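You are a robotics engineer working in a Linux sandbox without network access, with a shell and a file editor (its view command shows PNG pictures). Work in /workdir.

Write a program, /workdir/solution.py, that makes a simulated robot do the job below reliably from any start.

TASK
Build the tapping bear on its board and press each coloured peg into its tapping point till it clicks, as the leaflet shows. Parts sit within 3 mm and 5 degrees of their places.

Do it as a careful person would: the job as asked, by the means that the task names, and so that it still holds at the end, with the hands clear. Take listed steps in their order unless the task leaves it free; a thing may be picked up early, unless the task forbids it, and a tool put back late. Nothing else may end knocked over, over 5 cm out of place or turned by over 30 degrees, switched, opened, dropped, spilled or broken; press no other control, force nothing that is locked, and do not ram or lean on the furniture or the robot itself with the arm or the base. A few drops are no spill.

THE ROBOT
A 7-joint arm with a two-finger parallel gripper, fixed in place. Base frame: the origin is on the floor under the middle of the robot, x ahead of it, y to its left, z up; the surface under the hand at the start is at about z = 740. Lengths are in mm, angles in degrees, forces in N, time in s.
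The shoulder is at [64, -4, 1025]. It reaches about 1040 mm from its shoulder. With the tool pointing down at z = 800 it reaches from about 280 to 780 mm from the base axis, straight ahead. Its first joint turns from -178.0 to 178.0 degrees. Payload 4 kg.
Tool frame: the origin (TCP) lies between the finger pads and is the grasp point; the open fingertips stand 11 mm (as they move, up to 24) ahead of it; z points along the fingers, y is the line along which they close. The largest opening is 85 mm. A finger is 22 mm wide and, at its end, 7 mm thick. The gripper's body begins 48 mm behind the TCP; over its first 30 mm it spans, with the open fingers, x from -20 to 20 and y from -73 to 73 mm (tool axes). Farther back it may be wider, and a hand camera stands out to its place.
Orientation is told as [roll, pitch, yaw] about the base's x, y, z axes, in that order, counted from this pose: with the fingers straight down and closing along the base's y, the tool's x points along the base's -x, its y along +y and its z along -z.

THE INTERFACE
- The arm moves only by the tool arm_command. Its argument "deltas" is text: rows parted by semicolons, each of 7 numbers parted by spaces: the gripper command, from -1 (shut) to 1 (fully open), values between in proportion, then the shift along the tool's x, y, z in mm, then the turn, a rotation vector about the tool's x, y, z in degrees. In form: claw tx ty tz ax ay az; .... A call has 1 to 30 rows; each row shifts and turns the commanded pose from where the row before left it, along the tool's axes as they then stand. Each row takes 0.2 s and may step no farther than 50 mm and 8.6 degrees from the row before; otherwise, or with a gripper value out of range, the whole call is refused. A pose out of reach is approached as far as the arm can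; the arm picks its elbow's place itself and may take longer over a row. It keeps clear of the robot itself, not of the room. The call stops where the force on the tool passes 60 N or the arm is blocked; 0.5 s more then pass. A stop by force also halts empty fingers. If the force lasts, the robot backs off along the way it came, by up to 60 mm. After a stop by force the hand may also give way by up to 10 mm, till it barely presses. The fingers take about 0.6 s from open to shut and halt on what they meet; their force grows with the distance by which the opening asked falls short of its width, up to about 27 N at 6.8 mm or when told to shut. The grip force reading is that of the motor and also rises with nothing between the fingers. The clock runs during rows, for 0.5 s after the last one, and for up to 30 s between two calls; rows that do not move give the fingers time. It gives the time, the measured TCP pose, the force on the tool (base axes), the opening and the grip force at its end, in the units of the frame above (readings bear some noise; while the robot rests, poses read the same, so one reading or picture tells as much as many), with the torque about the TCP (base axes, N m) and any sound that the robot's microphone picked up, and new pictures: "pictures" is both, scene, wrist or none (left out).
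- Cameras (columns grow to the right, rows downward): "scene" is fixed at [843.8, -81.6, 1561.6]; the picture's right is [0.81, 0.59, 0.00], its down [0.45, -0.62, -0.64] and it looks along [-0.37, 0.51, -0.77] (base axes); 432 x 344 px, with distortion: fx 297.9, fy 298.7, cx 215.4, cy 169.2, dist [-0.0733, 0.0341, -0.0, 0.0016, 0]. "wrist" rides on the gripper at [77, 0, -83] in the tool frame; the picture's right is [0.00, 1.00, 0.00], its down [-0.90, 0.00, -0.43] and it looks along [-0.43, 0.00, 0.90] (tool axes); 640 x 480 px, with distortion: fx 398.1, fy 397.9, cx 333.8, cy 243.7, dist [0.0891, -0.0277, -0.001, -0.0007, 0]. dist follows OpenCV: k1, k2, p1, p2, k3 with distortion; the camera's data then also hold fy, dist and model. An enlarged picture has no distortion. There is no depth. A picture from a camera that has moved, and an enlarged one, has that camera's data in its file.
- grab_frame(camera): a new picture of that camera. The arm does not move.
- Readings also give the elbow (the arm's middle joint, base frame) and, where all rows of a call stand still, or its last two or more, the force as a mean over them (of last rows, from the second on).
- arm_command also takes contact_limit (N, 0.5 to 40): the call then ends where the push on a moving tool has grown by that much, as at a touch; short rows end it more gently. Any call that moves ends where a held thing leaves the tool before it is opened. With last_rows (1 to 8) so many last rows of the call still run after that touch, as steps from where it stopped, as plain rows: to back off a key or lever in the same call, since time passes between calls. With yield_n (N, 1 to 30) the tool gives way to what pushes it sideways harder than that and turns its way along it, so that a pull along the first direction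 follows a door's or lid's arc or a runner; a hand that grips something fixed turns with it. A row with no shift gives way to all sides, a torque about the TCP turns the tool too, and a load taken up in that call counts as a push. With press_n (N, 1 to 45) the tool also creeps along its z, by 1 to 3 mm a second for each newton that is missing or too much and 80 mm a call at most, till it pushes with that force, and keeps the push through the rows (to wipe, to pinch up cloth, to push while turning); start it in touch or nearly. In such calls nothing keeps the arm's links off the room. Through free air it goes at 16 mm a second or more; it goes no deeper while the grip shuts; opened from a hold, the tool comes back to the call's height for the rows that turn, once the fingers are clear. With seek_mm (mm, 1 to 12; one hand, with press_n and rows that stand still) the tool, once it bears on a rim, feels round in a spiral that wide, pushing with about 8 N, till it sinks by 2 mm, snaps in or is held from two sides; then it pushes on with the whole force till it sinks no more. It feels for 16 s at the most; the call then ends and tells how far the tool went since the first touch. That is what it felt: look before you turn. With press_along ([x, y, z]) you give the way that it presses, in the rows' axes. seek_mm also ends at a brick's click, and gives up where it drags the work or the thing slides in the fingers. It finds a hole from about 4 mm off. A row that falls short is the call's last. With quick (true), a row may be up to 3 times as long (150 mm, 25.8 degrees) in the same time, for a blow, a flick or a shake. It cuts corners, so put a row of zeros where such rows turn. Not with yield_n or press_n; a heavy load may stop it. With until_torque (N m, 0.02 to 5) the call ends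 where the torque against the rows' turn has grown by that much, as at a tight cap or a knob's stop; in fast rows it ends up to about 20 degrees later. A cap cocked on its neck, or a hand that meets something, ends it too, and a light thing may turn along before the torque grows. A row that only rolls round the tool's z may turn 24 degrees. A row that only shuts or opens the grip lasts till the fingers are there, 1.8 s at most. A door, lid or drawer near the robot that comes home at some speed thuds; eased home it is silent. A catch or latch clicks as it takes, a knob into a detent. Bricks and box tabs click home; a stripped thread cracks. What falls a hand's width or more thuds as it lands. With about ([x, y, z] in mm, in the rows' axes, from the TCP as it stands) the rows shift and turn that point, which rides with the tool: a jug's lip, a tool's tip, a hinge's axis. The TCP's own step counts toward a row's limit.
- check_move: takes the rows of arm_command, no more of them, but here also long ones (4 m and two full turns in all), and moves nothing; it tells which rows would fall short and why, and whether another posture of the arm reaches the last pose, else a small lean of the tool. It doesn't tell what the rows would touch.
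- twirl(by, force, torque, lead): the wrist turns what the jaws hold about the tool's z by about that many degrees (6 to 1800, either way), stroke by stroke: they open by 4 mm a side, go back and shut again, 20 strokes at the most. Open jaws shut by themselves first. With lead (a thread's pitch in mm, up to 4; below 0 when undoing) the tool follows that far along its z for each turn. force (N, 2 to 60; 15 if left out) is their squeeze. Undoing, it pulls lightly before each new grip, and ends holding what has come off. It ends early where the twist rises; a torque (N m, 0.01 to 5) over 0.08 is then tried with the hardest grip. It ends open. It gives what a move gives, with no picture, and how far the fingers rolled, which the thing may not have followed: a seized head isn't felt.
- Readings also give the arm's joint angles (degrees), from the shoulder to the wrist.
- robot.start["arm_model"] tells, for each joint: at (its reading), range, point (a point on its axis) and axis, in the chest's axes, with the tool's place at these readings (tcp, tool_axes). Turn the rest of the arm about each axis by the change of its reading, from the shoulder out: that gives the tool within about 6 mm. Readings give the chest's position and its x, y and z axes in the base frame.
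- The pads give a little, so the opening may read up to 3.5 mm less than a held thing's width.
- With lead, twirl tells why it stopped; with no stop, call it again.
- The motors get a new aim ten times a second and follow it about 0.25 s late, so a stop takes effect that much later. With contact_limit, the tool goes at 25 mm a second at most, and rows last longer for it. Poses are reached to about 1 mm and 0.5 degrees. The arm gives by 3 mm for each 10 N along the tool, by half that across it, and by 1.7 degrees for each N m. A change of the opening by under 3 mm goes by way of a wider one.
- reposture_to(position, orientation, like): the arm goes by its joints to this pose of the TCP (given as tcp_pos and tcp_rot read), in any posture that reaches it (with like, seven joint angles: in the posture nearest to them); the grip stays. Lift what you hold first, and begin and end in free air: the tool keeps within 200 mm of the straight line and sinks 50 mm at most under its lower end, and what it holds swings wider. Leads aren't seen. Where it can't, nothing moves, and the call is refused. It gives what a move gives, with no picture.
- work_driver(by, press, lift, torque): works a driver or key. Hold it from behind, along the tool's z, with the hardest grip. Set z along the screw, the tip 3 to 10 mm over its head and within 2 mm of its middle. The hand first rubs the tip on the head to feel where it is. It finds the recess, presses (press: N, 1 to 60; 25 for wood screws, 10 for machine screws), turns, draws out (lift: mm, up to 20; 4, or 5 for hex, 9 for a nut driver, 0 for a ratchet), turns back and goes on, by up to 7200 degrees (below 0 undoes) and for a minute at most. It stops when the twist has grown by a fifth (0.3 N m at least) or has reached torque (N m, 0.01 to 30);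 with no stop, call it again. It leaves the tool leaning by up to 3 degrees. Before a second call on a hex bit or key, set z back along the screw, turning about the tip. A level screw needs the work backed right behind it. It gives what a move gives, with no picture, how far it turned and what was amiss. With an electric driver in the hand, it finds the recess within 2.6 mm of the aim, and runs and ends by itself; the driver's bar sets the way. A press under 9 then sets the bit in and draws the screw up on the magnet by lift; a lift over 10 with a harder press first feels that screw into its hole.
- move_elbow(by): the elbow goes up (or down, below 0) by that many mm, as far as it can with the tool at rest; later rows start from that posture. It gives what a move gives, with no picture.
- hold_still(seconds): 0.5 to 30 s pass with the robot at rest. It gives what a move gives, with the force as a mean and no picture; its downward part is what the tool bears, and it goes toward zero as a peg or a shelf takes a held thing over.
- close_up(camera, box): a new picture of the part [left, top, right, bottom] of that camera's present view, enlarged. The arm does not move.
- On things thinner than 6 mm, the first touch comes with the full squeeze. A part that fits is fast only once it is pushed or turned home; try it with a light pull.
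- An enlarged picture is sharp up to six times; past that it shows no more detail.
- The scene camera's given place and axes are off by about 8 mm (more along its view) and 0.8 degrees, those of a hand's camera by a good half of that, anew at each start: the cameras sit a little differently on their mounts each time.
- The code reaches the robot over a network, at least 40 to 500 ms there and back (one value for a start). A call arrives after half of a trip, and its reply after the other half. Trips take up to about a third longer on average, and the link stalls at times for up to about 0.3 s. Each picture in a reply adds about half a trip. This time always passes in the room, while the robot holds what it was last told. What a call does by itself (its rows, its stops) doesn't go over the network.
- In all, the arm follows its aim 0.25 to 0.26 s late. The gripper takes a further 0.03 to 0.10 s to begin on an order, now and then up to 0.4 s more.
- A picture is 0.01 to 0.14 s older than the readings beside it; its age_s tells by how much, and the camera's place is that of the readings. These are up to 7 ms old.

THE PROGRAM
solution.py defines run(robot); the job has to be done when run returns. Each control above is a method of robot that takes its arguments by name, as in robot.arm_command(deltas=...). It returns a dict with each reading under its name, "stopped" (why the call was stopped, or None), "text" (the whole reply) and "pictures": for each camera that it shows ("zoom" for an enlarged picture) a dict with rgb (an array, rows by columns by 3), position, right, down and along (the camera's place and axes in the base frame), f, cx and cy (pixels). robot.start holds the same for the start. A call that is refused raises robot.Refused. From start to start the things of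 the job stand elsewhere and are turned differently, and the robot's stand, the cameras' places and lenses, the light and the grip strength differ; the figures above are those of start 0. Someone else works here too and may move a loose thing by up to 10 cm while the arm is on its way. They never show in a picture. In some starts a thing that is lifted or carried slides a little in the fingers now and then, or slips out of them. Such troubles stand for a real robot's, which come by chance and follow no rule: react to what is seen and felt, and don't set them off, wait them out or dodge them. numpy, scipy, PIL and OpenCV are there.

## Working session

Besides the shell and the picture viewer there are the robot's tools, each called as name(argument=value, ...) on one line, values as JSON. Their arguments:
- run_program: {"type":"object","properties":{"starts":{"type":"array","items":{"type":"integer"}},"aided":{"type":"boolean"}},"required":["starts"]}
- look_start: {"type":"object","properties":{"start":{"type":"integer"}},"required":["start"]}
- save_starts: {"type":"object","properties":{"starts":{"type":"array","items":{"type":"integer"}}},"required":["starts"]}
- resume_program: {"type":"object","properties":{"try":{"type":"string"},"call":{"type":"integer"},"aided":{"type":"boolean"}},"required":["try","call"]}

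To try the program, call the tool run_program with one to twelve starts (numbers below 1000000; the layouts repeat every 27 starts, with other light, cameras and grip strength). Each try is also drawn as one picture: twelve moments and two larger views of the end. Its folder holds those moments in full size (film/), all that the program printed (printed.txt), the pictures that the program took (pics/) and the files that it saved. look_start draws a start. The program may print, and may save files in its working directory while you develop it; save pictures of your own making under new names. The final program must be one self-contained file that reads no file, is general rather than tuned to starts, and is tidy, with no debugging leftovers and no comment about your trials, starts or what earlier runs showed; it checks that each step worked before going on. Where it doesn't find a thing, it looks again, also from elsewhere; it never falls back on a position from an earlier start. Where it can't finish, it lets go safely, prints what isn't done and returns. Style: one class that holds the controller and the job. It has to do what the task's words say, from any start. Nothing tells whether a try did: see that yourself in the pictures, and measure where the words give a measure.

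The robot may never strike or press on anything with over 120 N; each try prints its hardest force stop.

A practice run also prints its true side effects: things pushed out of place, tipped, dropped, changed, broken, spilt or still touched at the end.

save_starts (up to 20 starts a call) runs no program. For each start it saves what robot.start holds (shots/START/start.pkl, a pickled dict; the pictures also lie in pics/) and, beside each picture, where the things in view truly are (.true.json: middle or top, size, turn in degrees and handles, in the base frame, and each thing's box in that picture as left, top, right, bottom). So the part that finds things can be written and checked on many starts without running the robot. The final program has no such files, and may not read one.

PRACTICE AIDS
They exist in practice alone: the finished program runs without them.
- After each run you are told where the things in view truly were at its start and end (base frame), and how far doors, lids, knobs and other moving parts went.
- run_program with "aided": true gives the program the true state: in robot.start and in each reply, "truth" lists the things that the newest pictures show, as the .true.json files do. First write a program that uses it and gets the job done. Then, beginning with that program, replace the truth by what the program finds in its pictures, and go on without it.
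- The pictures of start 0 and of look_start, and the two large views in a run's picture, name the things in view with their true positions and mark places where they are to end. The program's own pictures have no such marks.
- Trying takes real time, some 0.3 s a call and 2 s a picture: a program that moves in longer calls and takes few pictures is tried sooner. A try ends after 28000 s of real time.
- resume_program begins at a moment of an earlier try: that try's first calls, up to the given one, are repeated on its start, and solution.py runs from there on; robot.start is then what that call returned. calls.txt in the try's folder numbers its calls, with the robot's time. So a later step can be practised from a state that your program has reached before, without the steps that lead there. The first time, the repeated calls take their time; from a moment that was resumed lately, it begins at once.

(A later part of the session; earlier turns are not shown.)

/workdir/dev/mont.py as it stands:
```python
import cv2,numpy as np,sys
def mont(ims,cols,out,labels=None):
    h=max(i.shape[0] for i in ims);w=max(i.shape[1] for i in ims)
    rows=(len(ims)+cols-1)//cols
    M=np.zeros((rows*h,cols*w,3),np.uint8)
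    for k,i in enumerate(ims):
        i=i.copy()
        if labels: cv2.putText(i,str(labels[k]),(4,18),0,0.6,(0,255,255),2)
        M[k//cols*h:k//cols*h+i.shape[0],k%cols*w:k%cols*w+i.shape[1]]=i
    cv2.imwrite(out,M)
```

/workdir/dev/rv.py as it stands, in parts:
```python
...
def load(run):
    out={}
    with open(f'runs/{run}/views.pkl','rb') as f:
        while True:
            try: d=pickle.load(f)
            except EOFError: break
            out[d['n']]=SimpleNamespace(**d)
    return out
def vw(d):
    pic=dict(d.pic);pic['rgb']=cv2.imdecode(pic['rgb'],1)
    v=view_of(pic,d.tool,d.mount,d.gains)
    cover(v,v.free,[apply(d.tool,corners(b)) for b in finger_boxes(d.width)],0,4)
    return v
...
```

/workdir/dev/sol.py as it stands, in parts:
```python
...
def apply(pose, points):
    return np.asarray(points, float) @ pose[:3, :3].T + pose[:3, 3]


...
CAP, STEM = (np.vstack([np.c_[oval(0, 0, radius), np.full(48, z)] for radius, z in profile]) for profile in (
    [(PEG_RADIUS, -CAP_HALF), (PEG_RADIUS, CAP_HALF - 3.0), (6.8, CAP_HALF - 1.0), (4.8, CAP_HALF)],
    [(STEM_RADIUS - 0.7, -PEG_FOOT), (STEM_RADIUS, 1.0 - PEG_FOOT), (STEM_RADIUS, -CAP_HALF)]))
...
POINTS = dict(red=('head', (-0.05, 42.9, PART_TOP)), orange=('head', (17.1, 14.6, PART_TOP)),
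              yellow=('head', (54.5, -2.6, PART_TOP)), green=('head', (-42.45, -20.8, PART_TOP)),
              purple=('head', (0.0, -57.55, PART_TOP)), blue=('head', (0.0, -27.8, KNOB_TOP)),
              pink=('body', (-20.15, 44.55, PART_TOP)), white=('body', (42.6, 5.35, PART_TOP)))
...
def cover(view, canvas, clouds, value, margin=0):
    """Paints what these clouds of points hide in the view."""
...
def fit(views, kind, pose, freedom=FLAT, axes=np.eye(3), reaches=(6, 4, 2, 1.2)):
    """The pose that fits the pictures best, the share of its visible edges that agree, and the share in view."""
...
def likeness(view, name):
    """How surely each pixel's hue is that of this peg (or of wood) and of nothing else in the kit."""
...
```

```bash
cd /workdir && cat src/e_job.py | head -300
```

```text
# ---------------------------------------------------------------------------------------------
# The job. Whatever goes amiss raises RuntimeError; the hand then backs off, looks again and retries.
# ---------------------------------------------------------------------------------------------

SLACK = 9.0
HOVER = 45.0
CRUISE = 42.0
ATTEMPTS = 14
ALL_KINDS = [*HOLES, *POINTS]


class BearBuilder:
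    def __init__(self, robot):
        self.robot = robot
        self.clicks = 0
        self.note(robot.start)
        self.mount = inverse(self.tool) @ told_pose(robot.start['pictures']['wrist'])
        self.gains = np.ones(3)
        self.opening = WIDE_OPEN
        self.board = None
        self.built = ()
        self.held = None
        self.loose, self.fixtures, self.overview, self.decoys = [], [], [], []
        self.wary = self.hindered = False

    # ---- moving -------------------------------------------------------------------------------

    def note(self, reply):
        self.reply = reply
        self.tool = frame(*reply['tcp_pos'], *reply['tcp_rot'][::-1]) @ FINGERS_DOWN
        self.width = float(np.clip(reply['grip_width'], 0, WIDE_OPEN))
        self.clicks += any(sound in str(reply.get('heard')) for sound in ('snap', 'click'))

    def send(self, poses, stride=45.0, pictures='none', **options):
        """Runs the tool through the poses, and tells whether it got to the end unhindered."""
        rows, last = [], self.tool
        for pose in poses:
            step = inverse(last) @ pose
            turn = Rotation.from_matrix(step[:3, :3]).as_rotvec()
            count = int(max(np.linalg.norm(step[:3, 3]) / stride, np.degrees(np.linalg.norm(turn)) / 8.3)) + 1
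            rows += [[2 * self.opening / WIDE_OPEN - 1, *step[:3, 3] @ cv2.Rodrigues(turn * k / count)[0] / count,
                      *np.degrees(turn) / count] for k in range(count)]
            last = pose
        while rows:
            deltas = '; '.join(' '.join(f'{value:.3f}' for value in row) for row in rows[:30])
            rows = rows[30:]
            self.note(self.robot.arm_command(deltas=deltas, pictures='none' if rows else pictures, **options))
            if self.held and (self.width < self.held.width - 9 or 'left the' in str(self.reply['stopped'])):
                self.forget_hold()
                raise RuntimeError('it slipped out of the fingers')
            if self.reply['stopped'] or 'out of reach' in self.reply['text']:
                return False
        return True

    def move(self, *poses, **options):
        """Goes through the poses in free air, and makes good what the arm is left short of the last one."""
        target = poses[-1]
        for path, tolerance in ((poses, 4.0), ((), 7.0)):
            if not self.send([*path, target, target], **options):
                break
            if np.linalg.norm(self.tool[:3, 3] - target[:3, 3]) < tolerance:
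                return
        self.hindered = True
        raise RuntimeError('the arm did not get where it was sent')

    def travel(self, target, **options):
        """Goes to a tool pose, no higher than it takes for the hand and its load to clear everything."""
        path = sweep(self.tool, target)
        points = hand_points(round(max(self.width, self.opening)))
        if self.held:
            points = np.vstack([points, *solids_of(self.held.kind, self.held.pose)])
        need = np.maximum(12 - headroom(self.relief(), path, points)[-1], 0)
        if gap(self.tool, target) > 30:
            need = np.maximum(need, TABLE + CRUISE - path[:, 2, 3] - (path[:, 2, :3] @ points.T).min(1))
        need = cv2.dilate(need[None], np.ones((1, 5), np.uint8))[0]
        need = np.minimum(np.maximum.accumulate(need), np.maximum.accumulate(need[::-1])[::-1])
        path = [raised(pose, lift) for pose, lift in zip(path, need)]
        start = [path[0]] * 2 if need[0] > 1 else []
        end = [path[-1]] * 2 if need[-1] > 1 else []
        self.move(*start, *(path[1:-1] if self.held else path[2:-1:2]), *end, target, **options)

    def lower(self, target, force, **options):
        """Goes slowly to a pose just below, till a touch of that force; it tells how much of the way is left."""
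        self.send([target, target], stride=5.0, contact_limit=force, **options)
        return self.tool[2, 3] - target[2, 3]

    def feel_in(self, force):
        """Presses straight down and feels round for the hole."""
        self.send([self.tool] * 3, press_n=force, seek_mm=4, press_along=(-self.tool[2, :3]).tolist())

    def ease(self):
        """Takes the push off whatever the tool bears on."""
        for _ in range(4):
            if self.reply['force'][2] > 4:
                self.send([raised(self.tool, self.reply['force'][2] / 3)])

    def spread(self, opening):
        self.opening = float(min(opening, WIDE_OPEN))
        self.send([self.tool] * 2)

    def unwind(self):
        """Brings the arm, at a safe height, into its elbow-up posture."""
        offset = self.tool[:3, 3] - SHOULDER
        azimuth = float(heading(offset))
        self.send([raised(self.tool, np.clip(TABLE + 330 - self.tool[2, 3], 0, 400))], stride=25.0)
        for radius in (np.clip(np.linalg.norm(offset[:2]), 450, 550), 500):
            spot = apply(frame(*SHOULDER[:2], TABLE + 340, azimuth), [radius, 0, 0]).tolist()
            with suppress(self.robot.Refused):
                self.note(self.robot.reposture_to(position=spot, orientation=[0, 0, wrap(azimuth + 180)],
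                                                  like=[azimuth, 20, 0, 80, 0, 80, 0]))
                break
        self.hindered = False

    # ---- looking ------------------------------------------------------------------------------

    def relief(self, without=()):
        clouds = [cloud for thing in self.loose if not any(thing is other for other in without)
                  for cloud in solids_of(thing.kind, thing.pose)]
        return relief_of(self.fixtures + solids_of(self.built, self.board) + clouds, self.board[:3, 3])

    def view(self):
        """The newest picture of the hand camera, less what the fingers cover in it."""
        view = view_of(self.reply['pictures']['wrist'], self.tool, self.mount, self.gains)
        cover(view, view.free, [apply(self.tool, corners(box)) for box in finger_boxes(self.width)], 0, 4)
        return view

    def past_load(self, view):
        """The view, less what the held thing covers in it."""
        load = solids_of(self.held.kind, self.tool @ self.held.pose) if self.held else []
        return altered(view, free=cover(view, view.free.copy(), load, 0, 5))

    def mark_known(self, view):
        """Marks the wood and the painted rings in a view, lest they be taken for pegs."""
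        parts = [(thing.kind, thing.pose) for thing in self.loose if thing.kind not in POINTS]
        parts += [(STEPS[step][0], self.place_of(step)) for step in self.built if step < len(PLACES)]
        for kind, pose in parts:
            cover(view, view.wood, solids_of(kind, pose), 1, 2)
            cover(view, view.rings, [moved(pose, oval(x, y, 10.5), z) for part, (x, y, z) in POINTS.values()
                                     if part == kind], 1)
        for step in self.built:
            if step >= len(PLACES):
                cover(view, view.rings, [apply(self.place_of(step), CAP)], 1, 3)

    def look_from(self, eye, twist=0.0, pitch=25.0):
        """Takes a picture with the camera at that point, or as near to it as the arm can bring it."""
        tools, costs = [], []
        for back, spin, tip in product(range(0, 201, 40), range(-120, 121, 20), range(5, 46, 5)):
            tool = frame(*eye, heading(eye - SHOULDER)) @ frame(-back, 0, -back / 4, 180 + spin, tip) @ FINGERS_DOWN
            tools.append(tool @ frame(*-CAMERA))
            costs.append(back / 6 + abs(spin - twist) / 30 + abs(tip - pitch) / 10)
        tools = np.array(tools)
        costs = costs + strain(tools)
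        order = np.argsort(costs)[:300]
        order = order[np.isfinite(costs[order]) & (headroom(self.relief(), tools[order], hand_points(85))[-1] > 10)]
        if not len(order):
            return []
        self.travel(tools[order[0]], pictures='wrist')
        return [self.past_load(self.view())]

    def look_round(self, spot, height, span):
        """Two pictures of a spot, from either side of it along the table."""
        if not self.held:
            self.opening = WIDE_OPEN
        eyes = [np.r_[spot[:2], TABLE + height] + side * span * self.board[:3, 0] for side in (-1, 1)]
        eyes.sort(key=lambda eye: np.linalg.norm(eye - self.tool[:3, 3]))
        views = [view for eye in eyes for view in self.look_from(eye)]
        if not views:
            raise RuntimeError('the camera cannot be brought there')
        return views

    def spot_board(self, view, radius, freedom):
        fits = [fit([view], self.built, pose, freedom, reaches=(14, 9, 6, 4, 2))
                for pose in spot_parts(view, self.built, radius=radius)]
        return max(fits, key=lambda found: found.support * min(found.share, 0.6))

    def find_board(self):
        """Finds the board where the scene camera shows it, or else by sweeping the hand camera over the table."""
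        picture = self.robot.grab_frame(camera='scene')['pictures']['scene']
        self.board = self.spot_board(view_of(picture, told_pose(picture), np.eye(4), 1.0), 1300, FLAT).pose
        spots = [self.board[:2, 3]] + [apply(frame(yaw=yaw), [550, 0, 0])[:2] for yaw in (45, 15, -15, -45, 75)]
        for spot in spots:
            for view in self.look_from(np.r_[spot, TABLE + 400]):
                found = self.spot_board(view, 450, ANYHOW)
                if found.support > 0.6:
                    self.board = frame(*found.pose[:2, 3], TABLE, heading(found.pose[:, 0]))
                    self.gains = self.gains * white_balance(view, found.pose)
                    return
        raise RuntimeError('the board is nowhere to be seen')

    def calibrate(self):
        """Measures where the hand camera really sits, from several views of the board."""
        views = []
        for x, y, height, twist, pitch in ((0, -130, 270, 0, 45), (-90, -60, 240, 100, 15), (-110, 10, 300, 0, 25),
                                           (0, 50, 260, 0, 10), (110, 10, 300, 0, 25), (90, -60, 240, -100, 15)):
            views += self.look_from(apply(self.board, [x, y, height]), twist, pitch)
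        self.mount, self.board = calibrate(views, self.board, self.mount)

    def identify(self, views, kinds):
        """Brings the list of loose things up to date, for these kinds, with what the views show."""
        wanted = [STEPS[step][0] for step in self.open_steps()] + ['block']
        if self.held:
            wanted.remove(self.held.kind)
        seated = [self.place_of(step) for step in self.built if step < len(PLACES)]
        for pegs in (False, True):
            group = [kind for kind in dict.fromkeys(wanted) if kind in kinds and (kind in POINTS) == pegs]
            sightings = [altered(thing, merit=thing.merit - 0.05) for thing in self.loose if thing.kind in group
                         and not any(in_sight(view, thing.pose[:3, 3], 20 if pegs else 45) for view in views)]
            self.loose = [thing for thing in self.loose if thing.kind not in group]
            if pegs and group:
                for view in views:
                    self.mark_known(view)
                floors = self.relief(without=[thing for thing in self.loose if thing.kind in POINTS])
                sightings += [found for kind in group for found in find_pegs(views, kind, floors, self.board)]
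            else:
                sightings += [found for kind in group for found in find_parts(views, kind, self.wary)
                              if all(np.linalg.norm(found.pose[:3, 3] - pose[:3, 3]) > 12 for pose in seated)]
            for found in sorted(sightings, key=lambda found: -found.merit):
                rivals = self.loose + [decoy for decoy in self.decoys if decoy.kind == found.kind]
                if (sum(thing.kind == found.kind for thing in self.loose) < wanted.count(found.kind)
                        and all(gap(found.pose, thing.pose) > 12 for thing in rivals)):
                    self.loose.append(found)

    def survey(self, shift=0.0):
        """Looks over the whole work area for the loose things and for what stands in the way."""
        if not self.held:
            self.opening = WIDE_OPEN
        spots = [(x + shift, -140) for x in range(400, -401, -200)] + [(x - shift, 90) for x in range(-400, 401, 200)]
        self.overview = [view for x, y in spots for view in self.look_from(apply(self.board, [x, y, 380]))]
        self.fixtures = self.fixtures or find_leaflet(self.overview, self.board) + find_boxes(self.overview)
        self.identify(self.overview, ALL_KINDS)

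    def locate(self, step):
        """Finds the step's thing and takes a close look at it."""
        kind = STEPS[step][0]

        def nearest(pose):
            return min((thing for thing in self.loose if thing.kind == kind),
                       key=lambda thing: gap(thing.pose, pose), default=None)

        shifts = [0.0, 70.0]
        thing = nearest(self.place_of(step))
        for _ in range(7):
            if thing:
                spot = thing.pose
                views = self.look_round(spot[:3, 3], 210 if kind in POINTS else 260, 45)
                self.identify(views, ALL_KINDS if self.wary else [kind])
                thing = nearest(spot)
                if thing and gap(thing.pose, spot) < 30:
                    if thing.merit > (0.45 if kind == 'white' else 0.6):
                        return thing
                    self.decoys.append(thing)
                    self.loose = [other for other in self.loose if other is not thing]
                    thing = None
                elif thing and gap(thing.pose, spot) > 160:
                    thing = None
            elif shifts:
                self.wary = True
                self.survey(shifts.pop(0))
                thing = nearest(self.place_of(step))
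        self.decoys = []
        raise RuntimeError(f'the {kind} is not to be seen')

    def in_place(self, step, views):
        """Whether the views show the step's thing in its place."""
        kind, place = STEPS[step][0], self.place_of(step)
        if kind in POINTS:
            return stands_at(views, kind, place)
        found = fit(views, kind, place, ANYHOW)
        off = inverse(place) @ found.pose
        return (found.support > 0.5 and np.linalg.norm(off[:2, 3]) < 4 and abs(off[2, 3]) < 5
                and turn_between(place, found.pose) < 5)

    def review(self):
        """Looks the board over from both sides, and reopens every step whose thing is not in its place."""
        views = self.look_round(self.board[:3, 3], 330, 130)
        found = max((self.spot_board(view, 450, FLAT) for view in views), key=lambda found: found.support)
        found = fit(views, self.built, found.pose)
        if found.support > 0.5 and (gap(found.pose, self.board) > 2 or turn_between(found.pose, self.board) > 1):
            self.board = found.pose
        for step in self.built:
            spot = self.place_of(step)[:3, 3]
            if not self.in_place(step, views) and not self.in_place(step, self.look_round(spot, 250, 120)):
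                self.built = tuple(other for other in self.built if other != step)
                self.loose.append(loose_thing(STEPS[step][0], self.place_of(step)))
                self.wary = True

    # ---- planning -----------------------------------------------------------------------------

    def open_steps(self):
        return [step for step in range(len(STEPS)) if step not in self.built]

    def place_of(self, step):
        return self.board @ STEPS[step][1]

    def free_spots(self, kind, pose, relief):
        """Poses in which a thing that is now at that pose could be set down on the table, and what each costs."""
        spots = [self.board @ frame(x, y) for x, y in product(range(-360, 421, 30), range(-120, 181, 30))]
        if kind in POINTS:
            outline = np.vstack([oval(0, 0, radius) for radius in (1, 10, 20, 30, 40)])
            rests = [frame(z=PEG_FOOT, yaw=yaw) for yaw in range(0, 360, 15)]
```

```bash
cd /workdir && cat src/e_job.py | sed -n 301,570p; cat dev/hook.py; cat dev/lg.py; cat dev/t10.py; cat dev/t14.py | head -60; ls runs
```

```text
            rests += [frame(z=PEG_RADIUS, yaw=yaw, pitch=90) @ frame(yaw=spin)
                      for yaw, spin in product(range(0, 360, 30), (0, 180))]
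        else:
            outline = np.vstack([cloud[cloud[:, 2] == 0, :2] * share for cloud in model_of(kind).solids
                                 for share in (1, 0.7, 0.4)])
            spots = [spot @ frame(yaw=yaw) for spot in spots for yaw in range(0, 360, 30)]
            rests = [np.eye(4)]
        spots, points = np.array(spots), moved(np.eye(4), outline, 1.0)
        room = headroom(relief, spots, points)
        spots, tight = spots[room[2] > 0], room[3][room[2] > 0] < 0
        costs = (3.0 * tight + 200 * clutter(self.overview, spots, points[::3], solids_of(kind, pose))
                 + [gap(spot, pose) / 150 + abs(gap(spot, frame(*SHOULDER)) - 560) / 60 for spot in spots])
        order = np.argsort(costs)[:8 if kind in POINTS else 250]
        return (spots[order, None] @ np.array(rests)).reshape(-1, 4, 4), np.repeat(costs[order], len(rests))

    def plan(self, step, thing=None, aside=False):
        """Chooses a grip (unless the thing is held) and a goal: the step's place, or a better start for it."""
        kind, place = STEPS[step][0], self.place_of(step)
        relief, known = self.relief(without=[thing]), {}
        goals = np.array([place @ frame(yaw=yaw) for yaw in range(0, 360, 15 if kind in POINTS else 360)])

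        def tolls(grips, poses):
            keys = [(id(poses), *np.round(grip.pose[:3].ravel(), 2)) for grip in grips]
            for grip, key in zip(grips, keys):
                if key not in known:
                    tools = poses @ inverse(grip.pose)
                    known[key] = toll(relief, tools, grip.width + SLACK) + np.abs(tools - self.tool)[:, :3, 0].sum(1) / 5
            return np.array([known[key] for key in keys])

        grips = grips_of(kind, thing.pose) if thing else [self.held]
        picks = np.array([grip.cost + toll(relief, grip.tool[None], grip.width + SLACK)[0] if thing else 0.0
                          for grip in grips])
        grips, picks = [grip for grip, cost in zip(grips, picks) if cost < np.inf], picks[picks < np.inf, None]
        if not grips:
            raise RuntimeError(f'there is no way to take the {kind}')
        costs = picks + tolls(grips, goals) + (np.inf if aside else 0.0)
        poses = goals
        if costs.min() > 18:
            spots, detours = self.free_spots(kind, thing.pose if thing else self.tool @ self.held.pose, relief)
            later = grips_of(kind, place) + (grips_of(kind, place @ frame(pitch=90)) if kind in POINTS else [])
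            onward = tolls(later, goals).min(1) + [grip.cost for grip in later]
            roundabout = [60 + (lean(spot) if kind in POINTS else turn_between(spot, place)) / 5 for spot in spots]
            onward = np.minimum((tolls(later, spots) + onward[:, None]).min(0), roundabout)
            costs = np.hstack([costs, picks + tolls(grips, spots) + detours + onward + 4])
            poses = np.vstack([goals, spots])
        if costs.min() == np.inf:
            raise RuntimeError(f'there is nowhere to go with the {kind}')
        row, column = np.unravel_index(costs.argmin(), costs.shape)
        return SimpleNamespace(grip=grips[row], goal=poses[column], final=column < len(goals), cost=costs.min())

    # ---- handling -----------------------------------------------------------------------------

    def pick(self, thing, grip):
        """Hovers over the thing, makes sure that it is still there, takes it and lifts it."""
        kind = thing.kind
        self.opening = min(grip.width + SLACK, WIDE_OPEN)
        self.travel(raised(grip.tool, HOVER), pictures='wrist')
        view = self.view()
        if kind in POINTS:
            self.mark_known(view)
        found = refind(view, thing)
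        if found.support < 0.45:
            raise RuntimeError(f'the {kind} is no longer where it was')
        tool = found.pose @ inverse(thing.pose) @ grip.tool
        if self.lower(raised(tool, 8), 4.0) > 3 or self.lower(tool, 4.0) > 2.5:
            raise RuntimeError(f'the fingers met something beside the {kind}')
        pose = inverse(self.tool) @ tool @ grip.pose
        pose[1, 3] = grip.pose[1, 3]
        self.spread(0)
        if abs(self.width - grip.width + 1) > 4:
            self.spread(grip.width + SLACK)
            raise RuntimeError(f'the fingers missed the {kind}')
        self.loose = [other for other in self.loose if other is not thing]
        self.held = altered(grip, pose=pose)
        self.move(raised(self.tool, 25), stride=12.0, pictures='wrist')
        self.check_hold(self.view())

    def check_hold(self, view):
        """Measures how the held thing sits in the fingers; if it cannot be made out, it is set down again."""
        found = fit_held(view, self.held.kind, self.held.pose)
        if found.support > 0.5:
            self.held.pose = inverse(self.tool) @ found.pose
        return found

    def forget_hold(self):
        self.loose.append(loose_thing(self.held.kind, self.tool @ self.held.pose))
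        self.held = None

    def release(self, **options):
        self.ease()
        self.forget_hold()
        self.spread(self.width + SLACK - 1)
        self.move(raised(self.tool, HOVER), stride=10.0, **options)

    def carry(self, goal, height):
        """Brings the held thing over a goal; if it has slid on the way, the hand makes up for it."""
        for _ in range(3):
            self.travel(raised(goal, height) @ inverse(self.held.pose), pictures='wrist')
            view = self.view()
            self.check_hold(view)
            pose = self.tool @ self.held.pose
            if np.linalg.norm(pose[:3, 3] - raised(goal, height)[:3, 3]) < 6 and turn_between(pose, goal) < 4:
                return view
            if toll(self.relief(), goal[None] @ inverse(self.held.pose), self.held.width + SLACK)[0] == np.inf:
                break
        raise RuntimeError(f'the {self.held.kind} has shifted in the fingers')

    def put_down(self, goal):
        self.carry(goal, 20)
        self.lower(raised(goal, 6) @ inverse(self.held.pose), 3.0)
        self.lower(raised(goal, -4) @ inverse(self.held.pose), 2.5)
        self.release()

    def aim(self, goal, height):
        """Hovers over the held thing's place; gives the tool pose that seats it, from one picture of both."""
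        view = self.past_load(self.carry(goal, height))
        board = fit([view], self.built, self.board, np.array([1.0, 1.0, 0, 0, 0, 0.2]), reaches=(4, 2, 1.2))
        shift, support = board.pose @ inverse(self.board), board.support
        if self.held.kind in POINTS:
            kind = POINTS[self.held.kind][0]
            place = self.board @ dict(PLACES)[kind]
            part = fit([view], kind, shift @ place, np.array([0.5, 0.5, 0, 0, 0, 0.3]), reaches=(2, 1.5, 1.2))
            shift, support = part.pose @ inverse(place), part.support
        self.aimed = (support, board.support, board.share, (shift @ goal - goal)[:3, 3])
        if support < 0.4 and board.share > 0:
            self.review()
            raise RuntimeError('the place is not where it was')
        return shift @ goal @ inverse(self.held.pose)

    def mount_part(self, step, goal):
        """Lowers the held part on to its dowels, and sees that it lies flat in its place."""
        seat = self.aim(goal, 30)
        self.lower(raised(seat, 19), 5.0)
        if self.lower(raised(seat, -4), 7.0) > 7:
            self.feel_in(10)
            self.ease()
        if self.tool[2, 3] - seat[2, 3] > 4:
            raise RuntimeError('it did not go on to its dowels')
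        self.release(pictures='wrist')
        if not self.in_place(step, [self.view()]):
            raise RuntimeError('it does not lie in its place')
        self.finish(step)

    def insert_peg(self, step, goal):
        """Sets the held peg in its tapping point and presses till it clicks."""
        seat, clicks = self.aim(goal, 27), self.clicks
        self.lower(raised(seat, 15), 4.0)
        if self.lower(seat, 5.0) > 7.5:
            self.feel_in(16)
            self.ease()
        if self.clicks == clicks and self.tool[2, 3] - seat[2, 3] > 7.5:
            raise RuntimeError('it did not find its hole')
        if self.clicks == clicks:
            self.lower(raised(self.tool, -20), 16.0)
        self.release()
        if self.clicks == clicks:
            self.press_home(step)
        self.finish(step)

    def press_home(self, step):
        """Presses with the shut fingertips on a peg that stands in its tapping point."""
        clicks, top = self.clicks, raised(self.place_of(step), CAP_HALF)
        tools = np.array([grip_at(top @ frame(yaw=yaw), pitch, 11 * np.sin(np.radians(pitch)), 0.0, 0.15 * pitch)
                          for yaw, pitch in product(range(0, 360, 15), (0, 8, 16, 24))])
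        others = self.relief(without=[thing for thing in self.loose if thing.kind == STEPS[step][0]])
        tool = tools[(toll(others, tools, 0.0) + 30 * (1 + tools[:, 2, 2])).argmin()]
        self.opening = 0.0
        self.travel(raised(tool, 25))
        left = self.lower(raised(tool, 12), 4.0) + 12
        for force in (18.0, 35.0):
            if self.clicks == clicks and -2.5 < left < 14:
                self.lower(raised(self.tool, -30), force)
                self.ease()
                left = self.tool[2, 3] - tool[2, 3]
        self.move(raised(self.tool, HOVER))
        if self.clicks == clicks and abs(left) > 2:
            raise RuntimeError('it did not click')

    def finish(self, step):
        place = self.place_of(step)
        self.loose = [thing for thing in self.loose if thing.kind != STEPS[step][0] or gap(thing.pose, place) > 50]
        self.built += (step,)
        self.wary = False

    # ---- the job ------------------------------------------------------------------------------

    def advance(self, step):
        """One attempt at a step: its thing is fetched, and goes to its place or to a better start."""
        kind, place = STEPS[step][0], self.place_of(step)
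        if self.held and self.held.kind != kind:
            self.set_aside()
        if not self.held:
            near = any(thing.kind == kind and gap(thing.pose, place) < 30 for thing in self.loose)
            if near and self.in_place(step, self.look_round(place[:3, 3], 250, 120)):
                if kind in POINTS:
                    self.press_home(step)
                return self.finish(step)
            thing = self.locate(step)
            self.pick(thing, self.plan(step, thing).grip)
        plan = self.plan(step)
        if not plan.final:
            return self.put_down(plan.goal)
        return self.insert_peg(step, plan.goal) if kind in POINTS else self.mount_part(step, plan.goal)

    def set_aside(self):
        step = next(step for step in self.open_steps() if STEPS[step][0] == self.held.kind)
        self.put_down(self.plan(step, aside=True).goal)

    def back_off(self):
        """Lifts the hand clear after trouble; if the arm itself was hindered, it is brought into its posture."""
        self.wary = True
        with suppress(RuntimeError):
            self.ease()
            self.send([raised(self.tool, np.clip(TABLE + 110 - self.tool[2, 3], 0, HOVER))], stride=12.0)
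            if self.hindered:
                self.unwind()

    def persist(self, name, action, done):
        """Repeats an action till it is done, and tells whether it was."""
        for _ in range(ATTEMPTS):
            if done():
                break
            try:
                action()
            except (RuntimeError, self.robot.Refused) as trouble:
                print(f'{name}: {trouble}')
                self.back_off()
        return done()

    def prepare(self):
        self.unwind()
        self.find_board()
        self.calibrate()
        self.survey()

    def build(self):
        if self.persist('first look', self.prepare, lambda: bool(self.overview)):
            for _ in range(3):
                while self.open_steps():
                    step = self.open_steps()[0]
                    if not self.persist(STEPS[step][0], lambda: self.advance(step), lambda: self.open_steps()[:1] != [step]):
                        return
                self.review()
                if not self.open_steps():
                    return

    def leave(self):
        """Lets go safely, takes the hand away and says how the job stands."""
        self.persist('letting go', self.set_aside, lambda: not self.held)
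        with suppress(RuntimeError, self.robot.Refused):
            self.send([raised(self.tool, max(TABLE + 250 - self.tool[2, 3], 0))], stride=25.0)
        undone = [STEPS[step][0] + ' peg' * (step >= len(PLACES)) for step in self.open_steps()]
        print('Not done: ' + ', '.join(undone) if undone else 'The bear is built and all its pegs are home.')


def run(robot):
    builder = BearBuilder(robot)
    try:
        builder.build()
    finally:
        builder.leave()


# ======================= development hook (not part of the final program) =======================
import time as _time, traceback as _tb, pickle as _pickle
np.set_printoptions(precision=2, suppress=True, linewidth=200)
_LOG = open('log.txt', 'w', buffering=1)
_S = SimpleNamespace(calls=0, depth=0, views=[], pics=0)
def _log(*a): print('  ' * _S.depth + ' '.join(str(x) for x in a), file=_LOG)
def _p(pose): return f'[{pose[0,3]:.1f} {pose[1,3]:.1f} {pose[2,3]:.1f} yaw {heading(pose[:,0]):.1f} lean {lean(pose):.1f}]'
def _fmt(x):
    if isinstance(x, np.ndarray) and x.shape == (4, 4): return _p(x)
    if isinstance(x, np.ndarray): return str(x) if x.size < 8 else f'array{x.shape}'
    if isinstance(x, SimpleNamespace):
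        if hasattr(x, 'tones'): return f'view{getattr(x, "n", "")}'
        return '{' + ' '.join(f'{k}={_fmt(v)}' for k, v in vars(x).items() if k not in ('heights',)) + '}'
    if isinstance(x, (list, tuple)): return '(' + ', '.join(_fmt(v) for v in x) + ')'
    if isinstance(x, (float, np.floating)): return f'{x:.2f}'
    return str(x)
class _Robot:
    def __init__(s, r): s.r = r; s.start = r.start; s.Refused = r.Refused
    def __getattr__(s, name):
        def call(**k):
            _S.calls += 1
            try: r = getattr(s.r, name)(**k)
            except Exception as e:
                _log('#', _S.calls, name, 'REFUSED', e); raise
            o = {a: (round(b, 1) if isinstance(b, float) else b) for a, b in k.items() if a not in ('deltas', 'pictures')}
            known = ('time', 'tcp_', 'force', 'torque', 'grip_', 'joint', 'elbow', 'chest', 'mean force', 'picture', 'wrist', 'scene', 'truth')
            extra = [l[:300] for l in r['text'].split('\n') if l.strip() and not l.startswith(known) and 'changed by as much' not in l]
            if 'tcp_pos' in r:
                _log('#', _S.calls, name[:3], k.get('deltas', '').count(';') + 1, o or '', f"t={r['time']}", r['tcp_pos'], r['tcp_rot'], 'F', r['force'], 'w', r['grip_width'], 'q', np.round(r['joint angles']).astype(int).tolist(), extra or '', r.get('heard') or '', r['stopped'] or '')
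            return r
        return call
def _wrap(name):
    f = getattr(BearBuilder, name)
    def g(self, *a, **k):
        _log('>', name, *[_fmt(x) for x in a]); _S.depth += 1; t = _time.process_time()
        try: r = f(self, *a, **k)
        except BaseException as e:
            _S.depth -= 1; _log('!', name, repr(e)); raise
        _S.depth -= 1
        if r is not None: _log('<', name, _fmt(r), f'cpu {_time.process_time() - t:.1f}')
        if name in ('survey',):
            for th in self.loose: _log('   ', _fmt(th))
        if name == 'calibrate': _log('mount', self.mount[:3, 3], _p(self.board), self.gains)
        if name == 'check_hold': _log('held', self.held and self.held.pose[:3, 3], self.held and Rotation.from_matrix(self.held.pose[:3, :3] @ FINGERS_DOWN[:3, :3]).as_euler('zyx', degrees=True))
        if name == 'aim': _log('aimed', _fmt(self.aimed))
        return r
    setattr(BearBuilder, name, g)
for _n in [n for n, f in vars(BearBuilder).items() if callable(f) and n not in ('__init__', 'note', 'send', 'move', 'travel', 'spread', 'relief', 'view', 'mark_known', 'look_from', 'look_round', 'free_spots', 'identify', 'build', 'open_steps', 'place_of', 'past_load', 'persist', 'ease', 'lower', 'forget_hold', 'spot_board')]: _wrap(_n)
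def _wrapf(name):
    f = globals()[name]
    def g(*a, **k):
        r = f(*a, **k); _log('=', name, _fmt(r)); return r
    globals()[name] = g
for _n in ('refind', 'stands_at'): _wrapf(_n)
_view = BearBuilder.view
def _v(self):
    v = _view(self); v.n = _S.calls
    pic = dict(self.reply['pictures']['wrist']); pic['rgb'] = cv2.imencode('.jpg', pic['rgb'], [1, 97, cv2.IMWRITE_JPEG_SAMPLING_FACTOR, cv2.IMWRITE_JPEG_SAMPLING_FACTOR_444])[1]
    with open('views.pkl', 'ab') as f:
        _pickle.dump(dict(n=v.n, pic=pic, tool=self.tool, width=self.width, mount=self.mount, gains=self.gains, board=self.board, built=self.built, loose=self.loose, held=self.held, fixtures=self.fixtures, truth=self.reply.get('truth')), f)
    return v
BearBuilder.view = _v
def run(robot):
    b = BearBuilder(_Robot(robot))
    try: b.build()
    except BaseException:
        _log(_tb.format_exc()); print(_tb.format_exc()[-600:])
    b.leave()
    _log('END', b.built, 'cpu', _time.process_time())
import re,sys
run,pat=sys.argv[1],sys.argv[2];before=int(sys.argv[3]);after=int(sys.argv[4]);nth=int(sys.argv[5]) if len(sys.argv)>5 else 0
L=open(f'runs/{run}/log.txt').read().split('\n')
def short(l):
    l=l.strip()
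    l=re.sub(r" q \[[^\]]*\]","",l) if 'Q' not in sys.argv else l
    l=re.sub(r" t=\S+","",l);l=l.replace("{'contact_limit': ","{c").replace(', ',' ').replace('kind=','').replace('pose=','').replace(' yaw ',' y').replace(' lean ',' l');l=re.sub(r' cpu \S+','',l)
    l=re.sub(r"the force on the tool changed.*","TOUCH",l)
    return l[:int(sys.argv[6]) if len(sys.argv)>6 and sys.argv[6].isdigit() else 190]
L=[l for l in L if not re.match(r'\s*> (check_hold|plan|carry|in_place|release|finish)',l)]
i=[k for k,l in enumerate(L) if re.search(pat,l)][nth]
for l in L[max(i-before,0):i+after+1]: print(short(l))
from t14 import *
for s in [int(a) for a in sys.argv[1:]] or range(27):
    b=setup_truth(s);t0=time.time();b.fixtures=[apply(b.board@frame(0,300),corners(((-200,200),(0.42*(h-15)-8,205),(h,)))) for h in range(15,271,15)]
    out=[]
    for i,(k,place) in enumerate(STEPS):
        th=[t for t in b.loose if t.kind==k]
        if not th: out.append(k+'?');b.built+=(i,);continue
        th=min(th,key=lambda t:gap(t.pose,b.board@place));o=k[:3]
        for _ in range(4):
            try: p=b.plan(i,th)
            except RuntimeError: o+='!FAIL';break
            o+=f':{180-lean(p.grip.tool):.0f}/{180-lean(p.goal@inverse(p.grip.pose)):.0f}' if p.cost>8 else ''
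            if p.final: break
            th.pose=p.goal;o+='>'
        if len(o)>3: out.append(o)
        b.loose=[t for t in b.loose if t is not th];b.built+=(i,)
    print(s,round(gap(b.board,frame(*SHOULDER))),' '.join(out),round(time.time()-t0),flush=True)
from off import *
import json
def setup_truth(s):
    st=pickle.load(open(f'shots/{s}/start.pkl','rb'))
    T={}
    for cam in('scene','wrist'):
        for t in json.load(open(f'shots/{s}/pics/000_{cam}.true.json'))['things']: T[(t['name'],tuple(t['centre']))]=t
    b=BearBuilder(SimpleNamespace(start=st))
    for t in T.values():
        k=t['name'].split()[-1];P=frame(*t['centre'][:2],740,t['yaw'])
        if k=='board': b.board=P
        elif k=='peg':
            b.loose.append(SimpleNamespace(kind=t['name'].split()[0],merit=1,pose=P@(frame(z=20) if t['tilt']<45 else frame(z=7.4,pitch=90) if t['tilt']<135 else frame(z=10,roll=180))))
        elif k in HOLES: b.loose.append(SimpleNamespace(kind=k,pose=P,merit=1))
    b.fixtures=[apply(b.board@frame(0,215),corners(((-225,225),(0.42*(h-15)-8,205),(h,)))) for h in range(15,271,15)]
    return b
if __name__=='__main__':
  for s,k in ((5,'pink'),(8,'yellow'),(9,'green'),(12,'head'),(14,'yellow')):
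    b=setup_truth(s);th=[t for t in b.loose if t.kind==k][0];i=[q[0] for q in STEPS].index(k)
    print(s,k,th.pose[:3,3],'r',round(gap(th.pose,frame(*SHOULDER))),'board',apply(inverse(b.board),th.pose[:3,3]),'lean',lean(th.pose),[(t.kind,round(gap(t.pose,th.pose))) for t in b.loose if t is not th and gap(t.pose,th.pose)<(130 if k=='head' else 70)])
    G=grips_of(k,th.pose);rel=b.relief(th)
    T=np.array([th.pose@inverse(g.pose) for g in G]);print('  strain ok',np.isfinite(strain(T)).sum(),'hover ok',np.isfinite(strain(raised(T,45))).sum(),'toll ok',sum(np.isfinite(toll(rel,t[None],g.width+9))[0] for t,g in zip(T,G)),len(G))
002_start1
004_start0
005_start0
006_start0
007_start1
007_start12
007_start14
007_start15
007_start17
007_start20
007_start25
007_start3
007_start4
007_start6
007_start8
007_start9
008_start0
009_start0
010_start3
011_start3
012_start0
012_start12
012_start14
012_start20
012_start9
013_start20
```

```bash
cd /workdir && ls runs/013_start20 runs/012_start0 && grep -h -o "\['[^]]*\]" runs/01*/log.txt runs/007*/log.txt 2>/dev/null | sed 's/[0-9.-]\+/N/g' | sort | uniq -c | sort -rn | head -20; grep -h "^ *# " runs/01*/log.txt | sed 's/.*\] *//' | sed 's/[0-9.-]\+/N/g' | sort | uniq -c | sort -rn | head; head -c 1500 runs/013_start20/printed.txt; grep -c feel_in runs/01*/log.txt; cat dev/off.py dev/rv.py
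```

```text
runs/012_start0:
calls.txt
film
film.png
log.txt
pics
printed.txt
solution.py
views.pkl

runs/013_start20:
calls.txt
film
film.png
log.txt
pics
printed.txt
solution.py
     40 ['stops so far: N, the hardest at N N']
     26 ['heard: snap']
      5 ['the tool went since the first touch: [N, N, N]
      2 ['stopped in row N: the held thing left the tool; the commanded pose is now the measured one']
      1 ['stops so far: N, the hardest at N N', 'stopped in row N: the force on the tool passed its limit at N N (the readings are from after the stop); the commanded pose is now the measured one']
   1353 
     58 stopped in row N: the force on the tool changed by as much as was asked; the commanded pose now lies on the row's line, as far along as the tool got
     13 snap stopped in row N: the force on the tool changed by as much as was asked; the commanded pose now lies on the row's line, as far along as the tool got
      5 snap 
      2 stopped in row N: the held thing left the tool; the commanded pose is now the measured one
      2 stopped in row N: it sank and bears again, or is held from two sides; the commanded pose is now the measured one
      2 snap stopped in row N: it sank and bears again, or is held from two sides; the commanded pose is now the measured one
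      1 stopped in row N: the force on the tool passed its limit at N N (the readings are from after the stop); the commanded pose is now the measured one
runs/010_start3/log.txt:0
runs/011_start3/log.txt:0
runs/012_start0/log.txt:2
runs/012_start12/log.txt:1
runs/012_start14/log.txt:0
runs/012_start20/log.txt:0
runs/012_start9/log.txt:2
runs/013_start20/log.txt:0
import pickle,sys,time,glob
sys.path.insert(0,'/workdir/dev')
from sol import *
from mont import mont
np.set_printoptions(precision=2,suppress=True,linewidth=170)
def toolof(r): return frame(*r['tcp_pos'],*r['tcp_rot'][::-1])@FINGERS_DOWN
def mk(r,mount=np.eye(4),gains=1.0,cam='wrist'):
    v=view_of(r['pictures'][cam],mount,gains)
    cover(v,v.free,[apply(toolof(r),corners(b)) for b in finger_boxes(r['grip_width'])],0,4)
    return v
def draw(v,items,im=None,S=1):
    if im is None:
        im=np.ascontiguousarray(v.rgb[:,:,::-1].astype(np.uint8)); im[v.free==0]//=2; im[v.free==0,2]+=40
        im=cv2.resize(im,None,fx=S,fy=S)
    for k,p in items:
        pts,_,_=edges_of(v,k,p)
        for u in project(v,apply(p,pts)):
            u=(u+.5)*S-.5
            if 0<=u[0]<im.shape[1]-1 and 0<=u[1]<im.shape[0]-1: im[int(round(u[1])),int(round(u[0]))]=(0,255,255)
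    return im
def truths(log):
    T={}
    for n,r in log:
        for t in (r['truth']['things'] if isinstance(r['truth'],dict) else r['truth']):
            T[(t['name'],tuple(t['centre']))]=t
    return list(T.values())
def setup(log):
    vs=[mk(r) for n,r in log if n=='board']
    b=[t for t in truths(log) if t['name']=='bear board'][0]
    f=max([fit(vs[:1],(),p,ANYHOW,reaches=(14,10,6,3,2)) for p in spot_parts(vs[0],())],key=lambda f:f.support*f.share)
    board=frame(*f.pose[:2,3],TABLE,heading(f.pose[:,0]))
    gains=white_balance(vs[0],f.pose)
    vs=[mk(r,gains=gains) for n,r in log if n=='board']
    mount,board,n,res=calibrate(vs,board,np.eye(4))
    return mount,board,gains,n,res,b,vs
def mark(v,T):
    for t in T:
        k=t['name'].split()[-1]
        if k in MODELS:
            P=frame(*t['centre'][:2],740,t['yaw'])
            cover(v,v.wood,solids_of(k,P),1,2)
            for i,(c,(part,p)) in enumerate(POINTS.items()):
                if part==k: cover(v,v.rings,[moved(P,oval(p[0],p[1],12),p[2])],i+1)
    return v
from off import *
def load(run):
    out={}
    with open(f'runs/{run}/views.pkl','rb') as f:
        while True:
            try: d=pickle.load(f)
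            except EOFError: break
            out[d['n']]=SimpleNamespace(**d)
    return out
def vw(d):
    pic=dict(d.pic);pic['rgb']=cv2.imdecode(pic['rgb'],1)
    v=view_of(pic,d.tool,d.mount,d.gains)
    cover(v,v.free,[apply(d.tool,corners(b)) for b in finger_boxes(d.width)],0,4)
    return v
def canvas(v,S=1):
    im=np.ascontiguousarray(v.rgb[:,:,::-1].clip(0,255).astype(np.uint8));e=cv2.morphologyEx(v.free,cv2.MORPH_GRADIENT,np.ones((2,2),np.uint8))>0;im[e]=(0,0,200)
    return cv2.resize(im,None,fx=S,fy=S)
def dots(im,v,k,pose,S=1,good=(0,255,0)):
    m=match(v,k,pose,1.2)
    if not m: return im
    e=misses(v,m,pose);ok=np.abs(e)<max(.9*zoom(v,pose[:3,3]),1.1)
    for u,o,w in zip(project(v,apply(pose,m.points)),ok,m.weights):
        cv2.circle(im,tuple(np.round((u+.5)*S-.5).astype(int)),1,(255,0,255) if w<.5 else good if o else (0,0,255),-1)
    return im
if __name__=='__main__':
    V=load(sys.argv[1]);ims=[];ns=[int(a) for a in sys.argv[2:]]
    for n in ns:
        d=V[n];v=vw(d);im=canvas(v)
        if d.held:
            dots(im,v,d.held.kind,d.tool@d.held.pose,good=(255,255,0))
            cover(v,v.free,solids_of(d.held.kind,d.tool@d.held.pose),0,5)
        if d.board is not None: dots(im,v,d.built,d.board)
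        for t in d.loose: dots(im,v,t.kind,t.pose)
        ims.append(im)
    mont(ims,min(len(ims),3 if len(ims)!=4 else 2),'dev/m1.png',ns)
```

```bash
cd /workdir && cat solution.py | tail -40; grep -rh -i "mean" runs/*/printed.txt runs/*/calls.txt | head -5
```

```text
        self.persist('letting go', self.set_aside, lambda: not self.held)
        with suppress(RuntimeError, self.robot.Refused):
            self.send([raised(self.tool, max(TABLE + 250 - self.tool[2, 3], 0))], stride=25.0)
        undone = [STEPS[step][0] + ' peg' * (step >= len(PLACES)) for step in self.open_steps()]
        print('Not done: ' + ', '.join(undone) if undone else 'The bear is built and all its pegs are home.')


def run(robot):
    builder = BearBuilder(robot)
    try:
        builder.build()
    finally:
        builder.leave()
np.set_printoptions(precision=1, suppress=True, linewidth=200)
def run(robot):
    b=BearBuilder(robot);b.unwind();b.board=frame(494,476,740,-46);b.opening=0.0
    out=open('log.txt','w')
    for (x,y,pitch) in ((110,-120+0,0),(0,140,16)):
        P=b.board@frame(x*0,y,14)
        az=heading(P[:3,3]-SHOULDER);R=frame(yaw=az)[:3,:3]
        tool=grip_at(frame(*P[:3,3],az+180),pitch,0,0.0)
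        b.travel(raised(tool,60))
        cmd=[b.tool.copy()]
        def go(d,tag,n=1,**k):
            dl=cmd[0][:3,:3].T@R@np.array(d,float)/n
            cmd[0]=frame(*(R@np.array(d,float)))@cmd[0]
            b.note(robot.arm_command(deltas=';'.join([f'-1 {dl[0]:.3f} {dl[1]:.3f} {dl[2]:.3f} 0 0 0']*n+['-1 0 0 0 0 0 0']),pictures='none',**k))
            e=R.T@(b.tool-cmd[0])[:3,3];rot=np.degrees(R.T@cv2.Rodrigues(b.tool[:3,:3]@cmd[0][:3,:3].T)[0].ravel())
            print(tag,d,'err',e,'rot',rot,'F',R.T@np.array(b.reply['force']),'h %.1f'%(b.tool[2,3]-tool[2,3]),'S' if b.reply['stopped'] else '',file=out)
        print('r',gap(tool,frame(*SHOULDER)),file=out)
        go([0,0,0],'still')
        for _ in range(4): go([0,0,-10],'down',2,contact_limit=8)
        for _ in range(3): go([0.5,0,0],'rad')
        for _ in range(3): go([-0.5,0,0],'rad')
        for _ in range(2): go([0,0.5,0],'tan')
        for _ in range(2): go([0,-0.5,0],'tan')
        go([0,0,-16],'down',3)
        for _ in range(8): go([0,0,-2.5],'press')
        for _ in range(4): go([0,0,5],'up')
        go([0,0,30],'up',3)
['mean force: [-0.11, 0.01, 0.28]'] []
```

```bash
cd /workdir && grep -rh -i "reach" runs/*/log.txt runs/*/printed.txt | sed 's/.*\[.\(row\|stop\)/\1/' | cut -c1-260 | sort | uniq -c | sort -rn | head -4; cat > dev/t19.py <<'E'
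from rv import *
for run in sys.argv[1:]:
    V=load(run);first=None;last=None
    for n,d in V.items():
        if not d.held or d.held.kind not in POINTS: first=None;continue
        if first is None or first.kind!=d.held.kind: first=d.held;print();print(run,d.held.kind,end=': ')
        v=vw(d);P=d.tool@first.pose
        f=fit([v],first.kind,P,np.array([.3,.2,.3,0,.5,0]),d.tool[:3,:3],(1.2,1.2))
        cap=cover(v,np.zeros_like(v.free),[apply(P,CAP)],1)*v.free>0
        print(f'{n} s{f.support:.2f} sh{f.share:.2f} h{likeness(v,first.kind)[cap].mean():.2f}',end=' | ')
E
python dev/t19.py 011_start3 012_start0 012_start9 012_start12 012_start14 012_start20 | cut -c1-200
```

```text
      2     step = solve(errors, weights, step, freedom, max(0.7 * reach * scale, 1.2))
      2     again = fit([view], kind, thing.pose, np.array([2, 2, 0, 0, 0, 0 if kind in POINTS else 2.0]), reaches=(2.5, 1.5, 1.2))
      1 ut of reach, approached as far as the arm can: row 11 (row 11: joint 6, 7 at its end (1 is at the shoulder); short by 21.0 mm and 2.0 degrees)
      1 t of reach, approached as far as the arm can: row 1 (row 1: joint 1 at its end (1 is at the shoulder); short by 4.0 mm and 4.0 degrees)

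011_start3 red: 136 s1.00 sh0.36 h0.85 | 137 s1.00 sh0.36 h0.65 | 
011_start3 orange: 154 s1.00 sh0.36 h0.66 | 155 s0.94 sh0.36 h0.66 | 
011_start3 yellow: 172 s0.76 sh0.42 h0.66 | 173 s0.90 sh0.42 h0.81 | 
011_start3 green: 190 s1.00 sh0.36 h0.52 | 191 s0.94 sh0.36 h0.81 | 
011_start3 purple: 208 s0.96 sh0.44 h0.68 | 209 s0.89 sh0.43 h0.60 | 
011_start3 blue: 226 s0.75 sh0.41 h0.75 | 227 s1.00 sh0.41 h0.66 | 
011_start3 pink: 244 s0.84 sh0.42 h0.88 | 245 s0.90 sh0.42 h0.87 | 
011_start3 white: 262 s0.88 sh0.40 h0.96 | 263 s0.88 sh0.42 h0.93 | 
012_start0 red: 133 s0.93 sh0.43 h0.45 | 134 s1.00 sh0.43 h0.59 | 
012_start0 orange: 154 s1.00 sh0.43 h0.51 | 155 s1.00 sh0.43 h0.66 | 
012_start0 yellow: 170 s1.00 sh0.41 h0.67 | 171 s0.94 sh0.41 h0.80 | 
012_start0 green: 185 s1.00 sh0.44 h0.55 | 186 s1.00 sh0.44 h0.65 | 
012_start0 purple: 201 s0.92 sh0.46 h0.76 | 202 s0.94 sh0.46 h0.78 | 
012_start0 blue: 217 s0.92 sh0.43 h0.77 | 218 s1.00 sh0.43 h0.73 | 
012_start0 pink: 233 s0.86 sh0.43 h0.89 | 234 s0.92 sh0.43 h0.90 | 235 s0.88 sh0.43 h0.90 | 
012_start0 white: 255 s0.85 sh0.42 h0.99 | 256 s0.83 sh0.43 h0.98 | 
012_start9 red: 105 s1.00 sh0.40 h0.36 | 106 s0.95 sh0.42 h0.42 | 
012_start9 orange: 118 s1.00 sh0.39 h0.43 | 119 s0.89 sh0.40 h0.67 | 
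012_start9 yellow: 131 s0.95 sh0.39 h0.70 | 132 s1.00 sh0.39 h0.79 | 
012_start9 green: 144 s1.00 sh0.46 h0.52 | 145 s0.93 sh0.46 h0.51 | 
012_start9 purple: 157 s0.78 sh0.47 h0.76 | 158 s0.89 sh0.47 h0.70 | 
012_start9 blue: 170 s1.00 sh0.43 h0.67 | 171 s0.86 sh0.42 h0.62 | 172 s0.91 sh0.43 h0.65 | 
012_start9 pink: 185 s0.72 sh0.42 h0.94 | 186 s0.96 sh0.42 h0.87 | 
012_start9 white: 198 s0.80 sh0.43 h0.94 | 199 s0.79 sh0.41 h0.97 | 
012_start12 red: 100 s0.83 sh0.41 h0.70 | 101 s0.92 sh0.41 h0.71 | 
012_start12 orange: 113 s0.99 sh0.41 h0.70 | 114 s0.84 sh0.42 h0.71 | 
012_start12 yellow: 126 s0.71 sh0.41 h0.59 | 127 s0.54 sh0.41 h0.69 | 
012_start12 green: 143 s1.00 sh0.38 h0.71 | 144 s0.80 sh0.38 h0.52 | 145 s0.73 sh0.38 h0.61 | 146 s1.00 sh0.36 h0.73 | 
012_start12 green: 157 s1.00 sh0.42 h0.69 | 158 s0.81 sh0.40 h0.52 | 
012_start14 red: 127 s1.00 sh0.40 h0.37 | 128 s1.00 sh0.40 h0.57 | 
012_start14 orange: 140 s1.00 sh0.43 h0.53 | 142 s1.00 sh0.43 h0.78 | 
012_start14 orange: 153 s1.00 sh0.43 h0.80 | 154 s1.00 sh0.43 h0.79 | 
012_start14 orange: 165 s1.00 sh0.43 h0.78 | 166 s1.00 sh0.43 h0.77 | 
012_start14 orange: 177 s1.00 sh0.43 h0.82 | 178 s1.00 sh0.43 h0.79 | 
012_start14 orange: 189 s1.00 sh0.43 h0.81 | 190 s1.00 sh0.43 h0.80 | 
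012_start14 orange: 201 s1.00 sh0.43 h0.79 | 
012_start20 red: 101 s1.00 sh0.39 h0.43 | 102 s0.87 sh0.39 h0.31 | 
```

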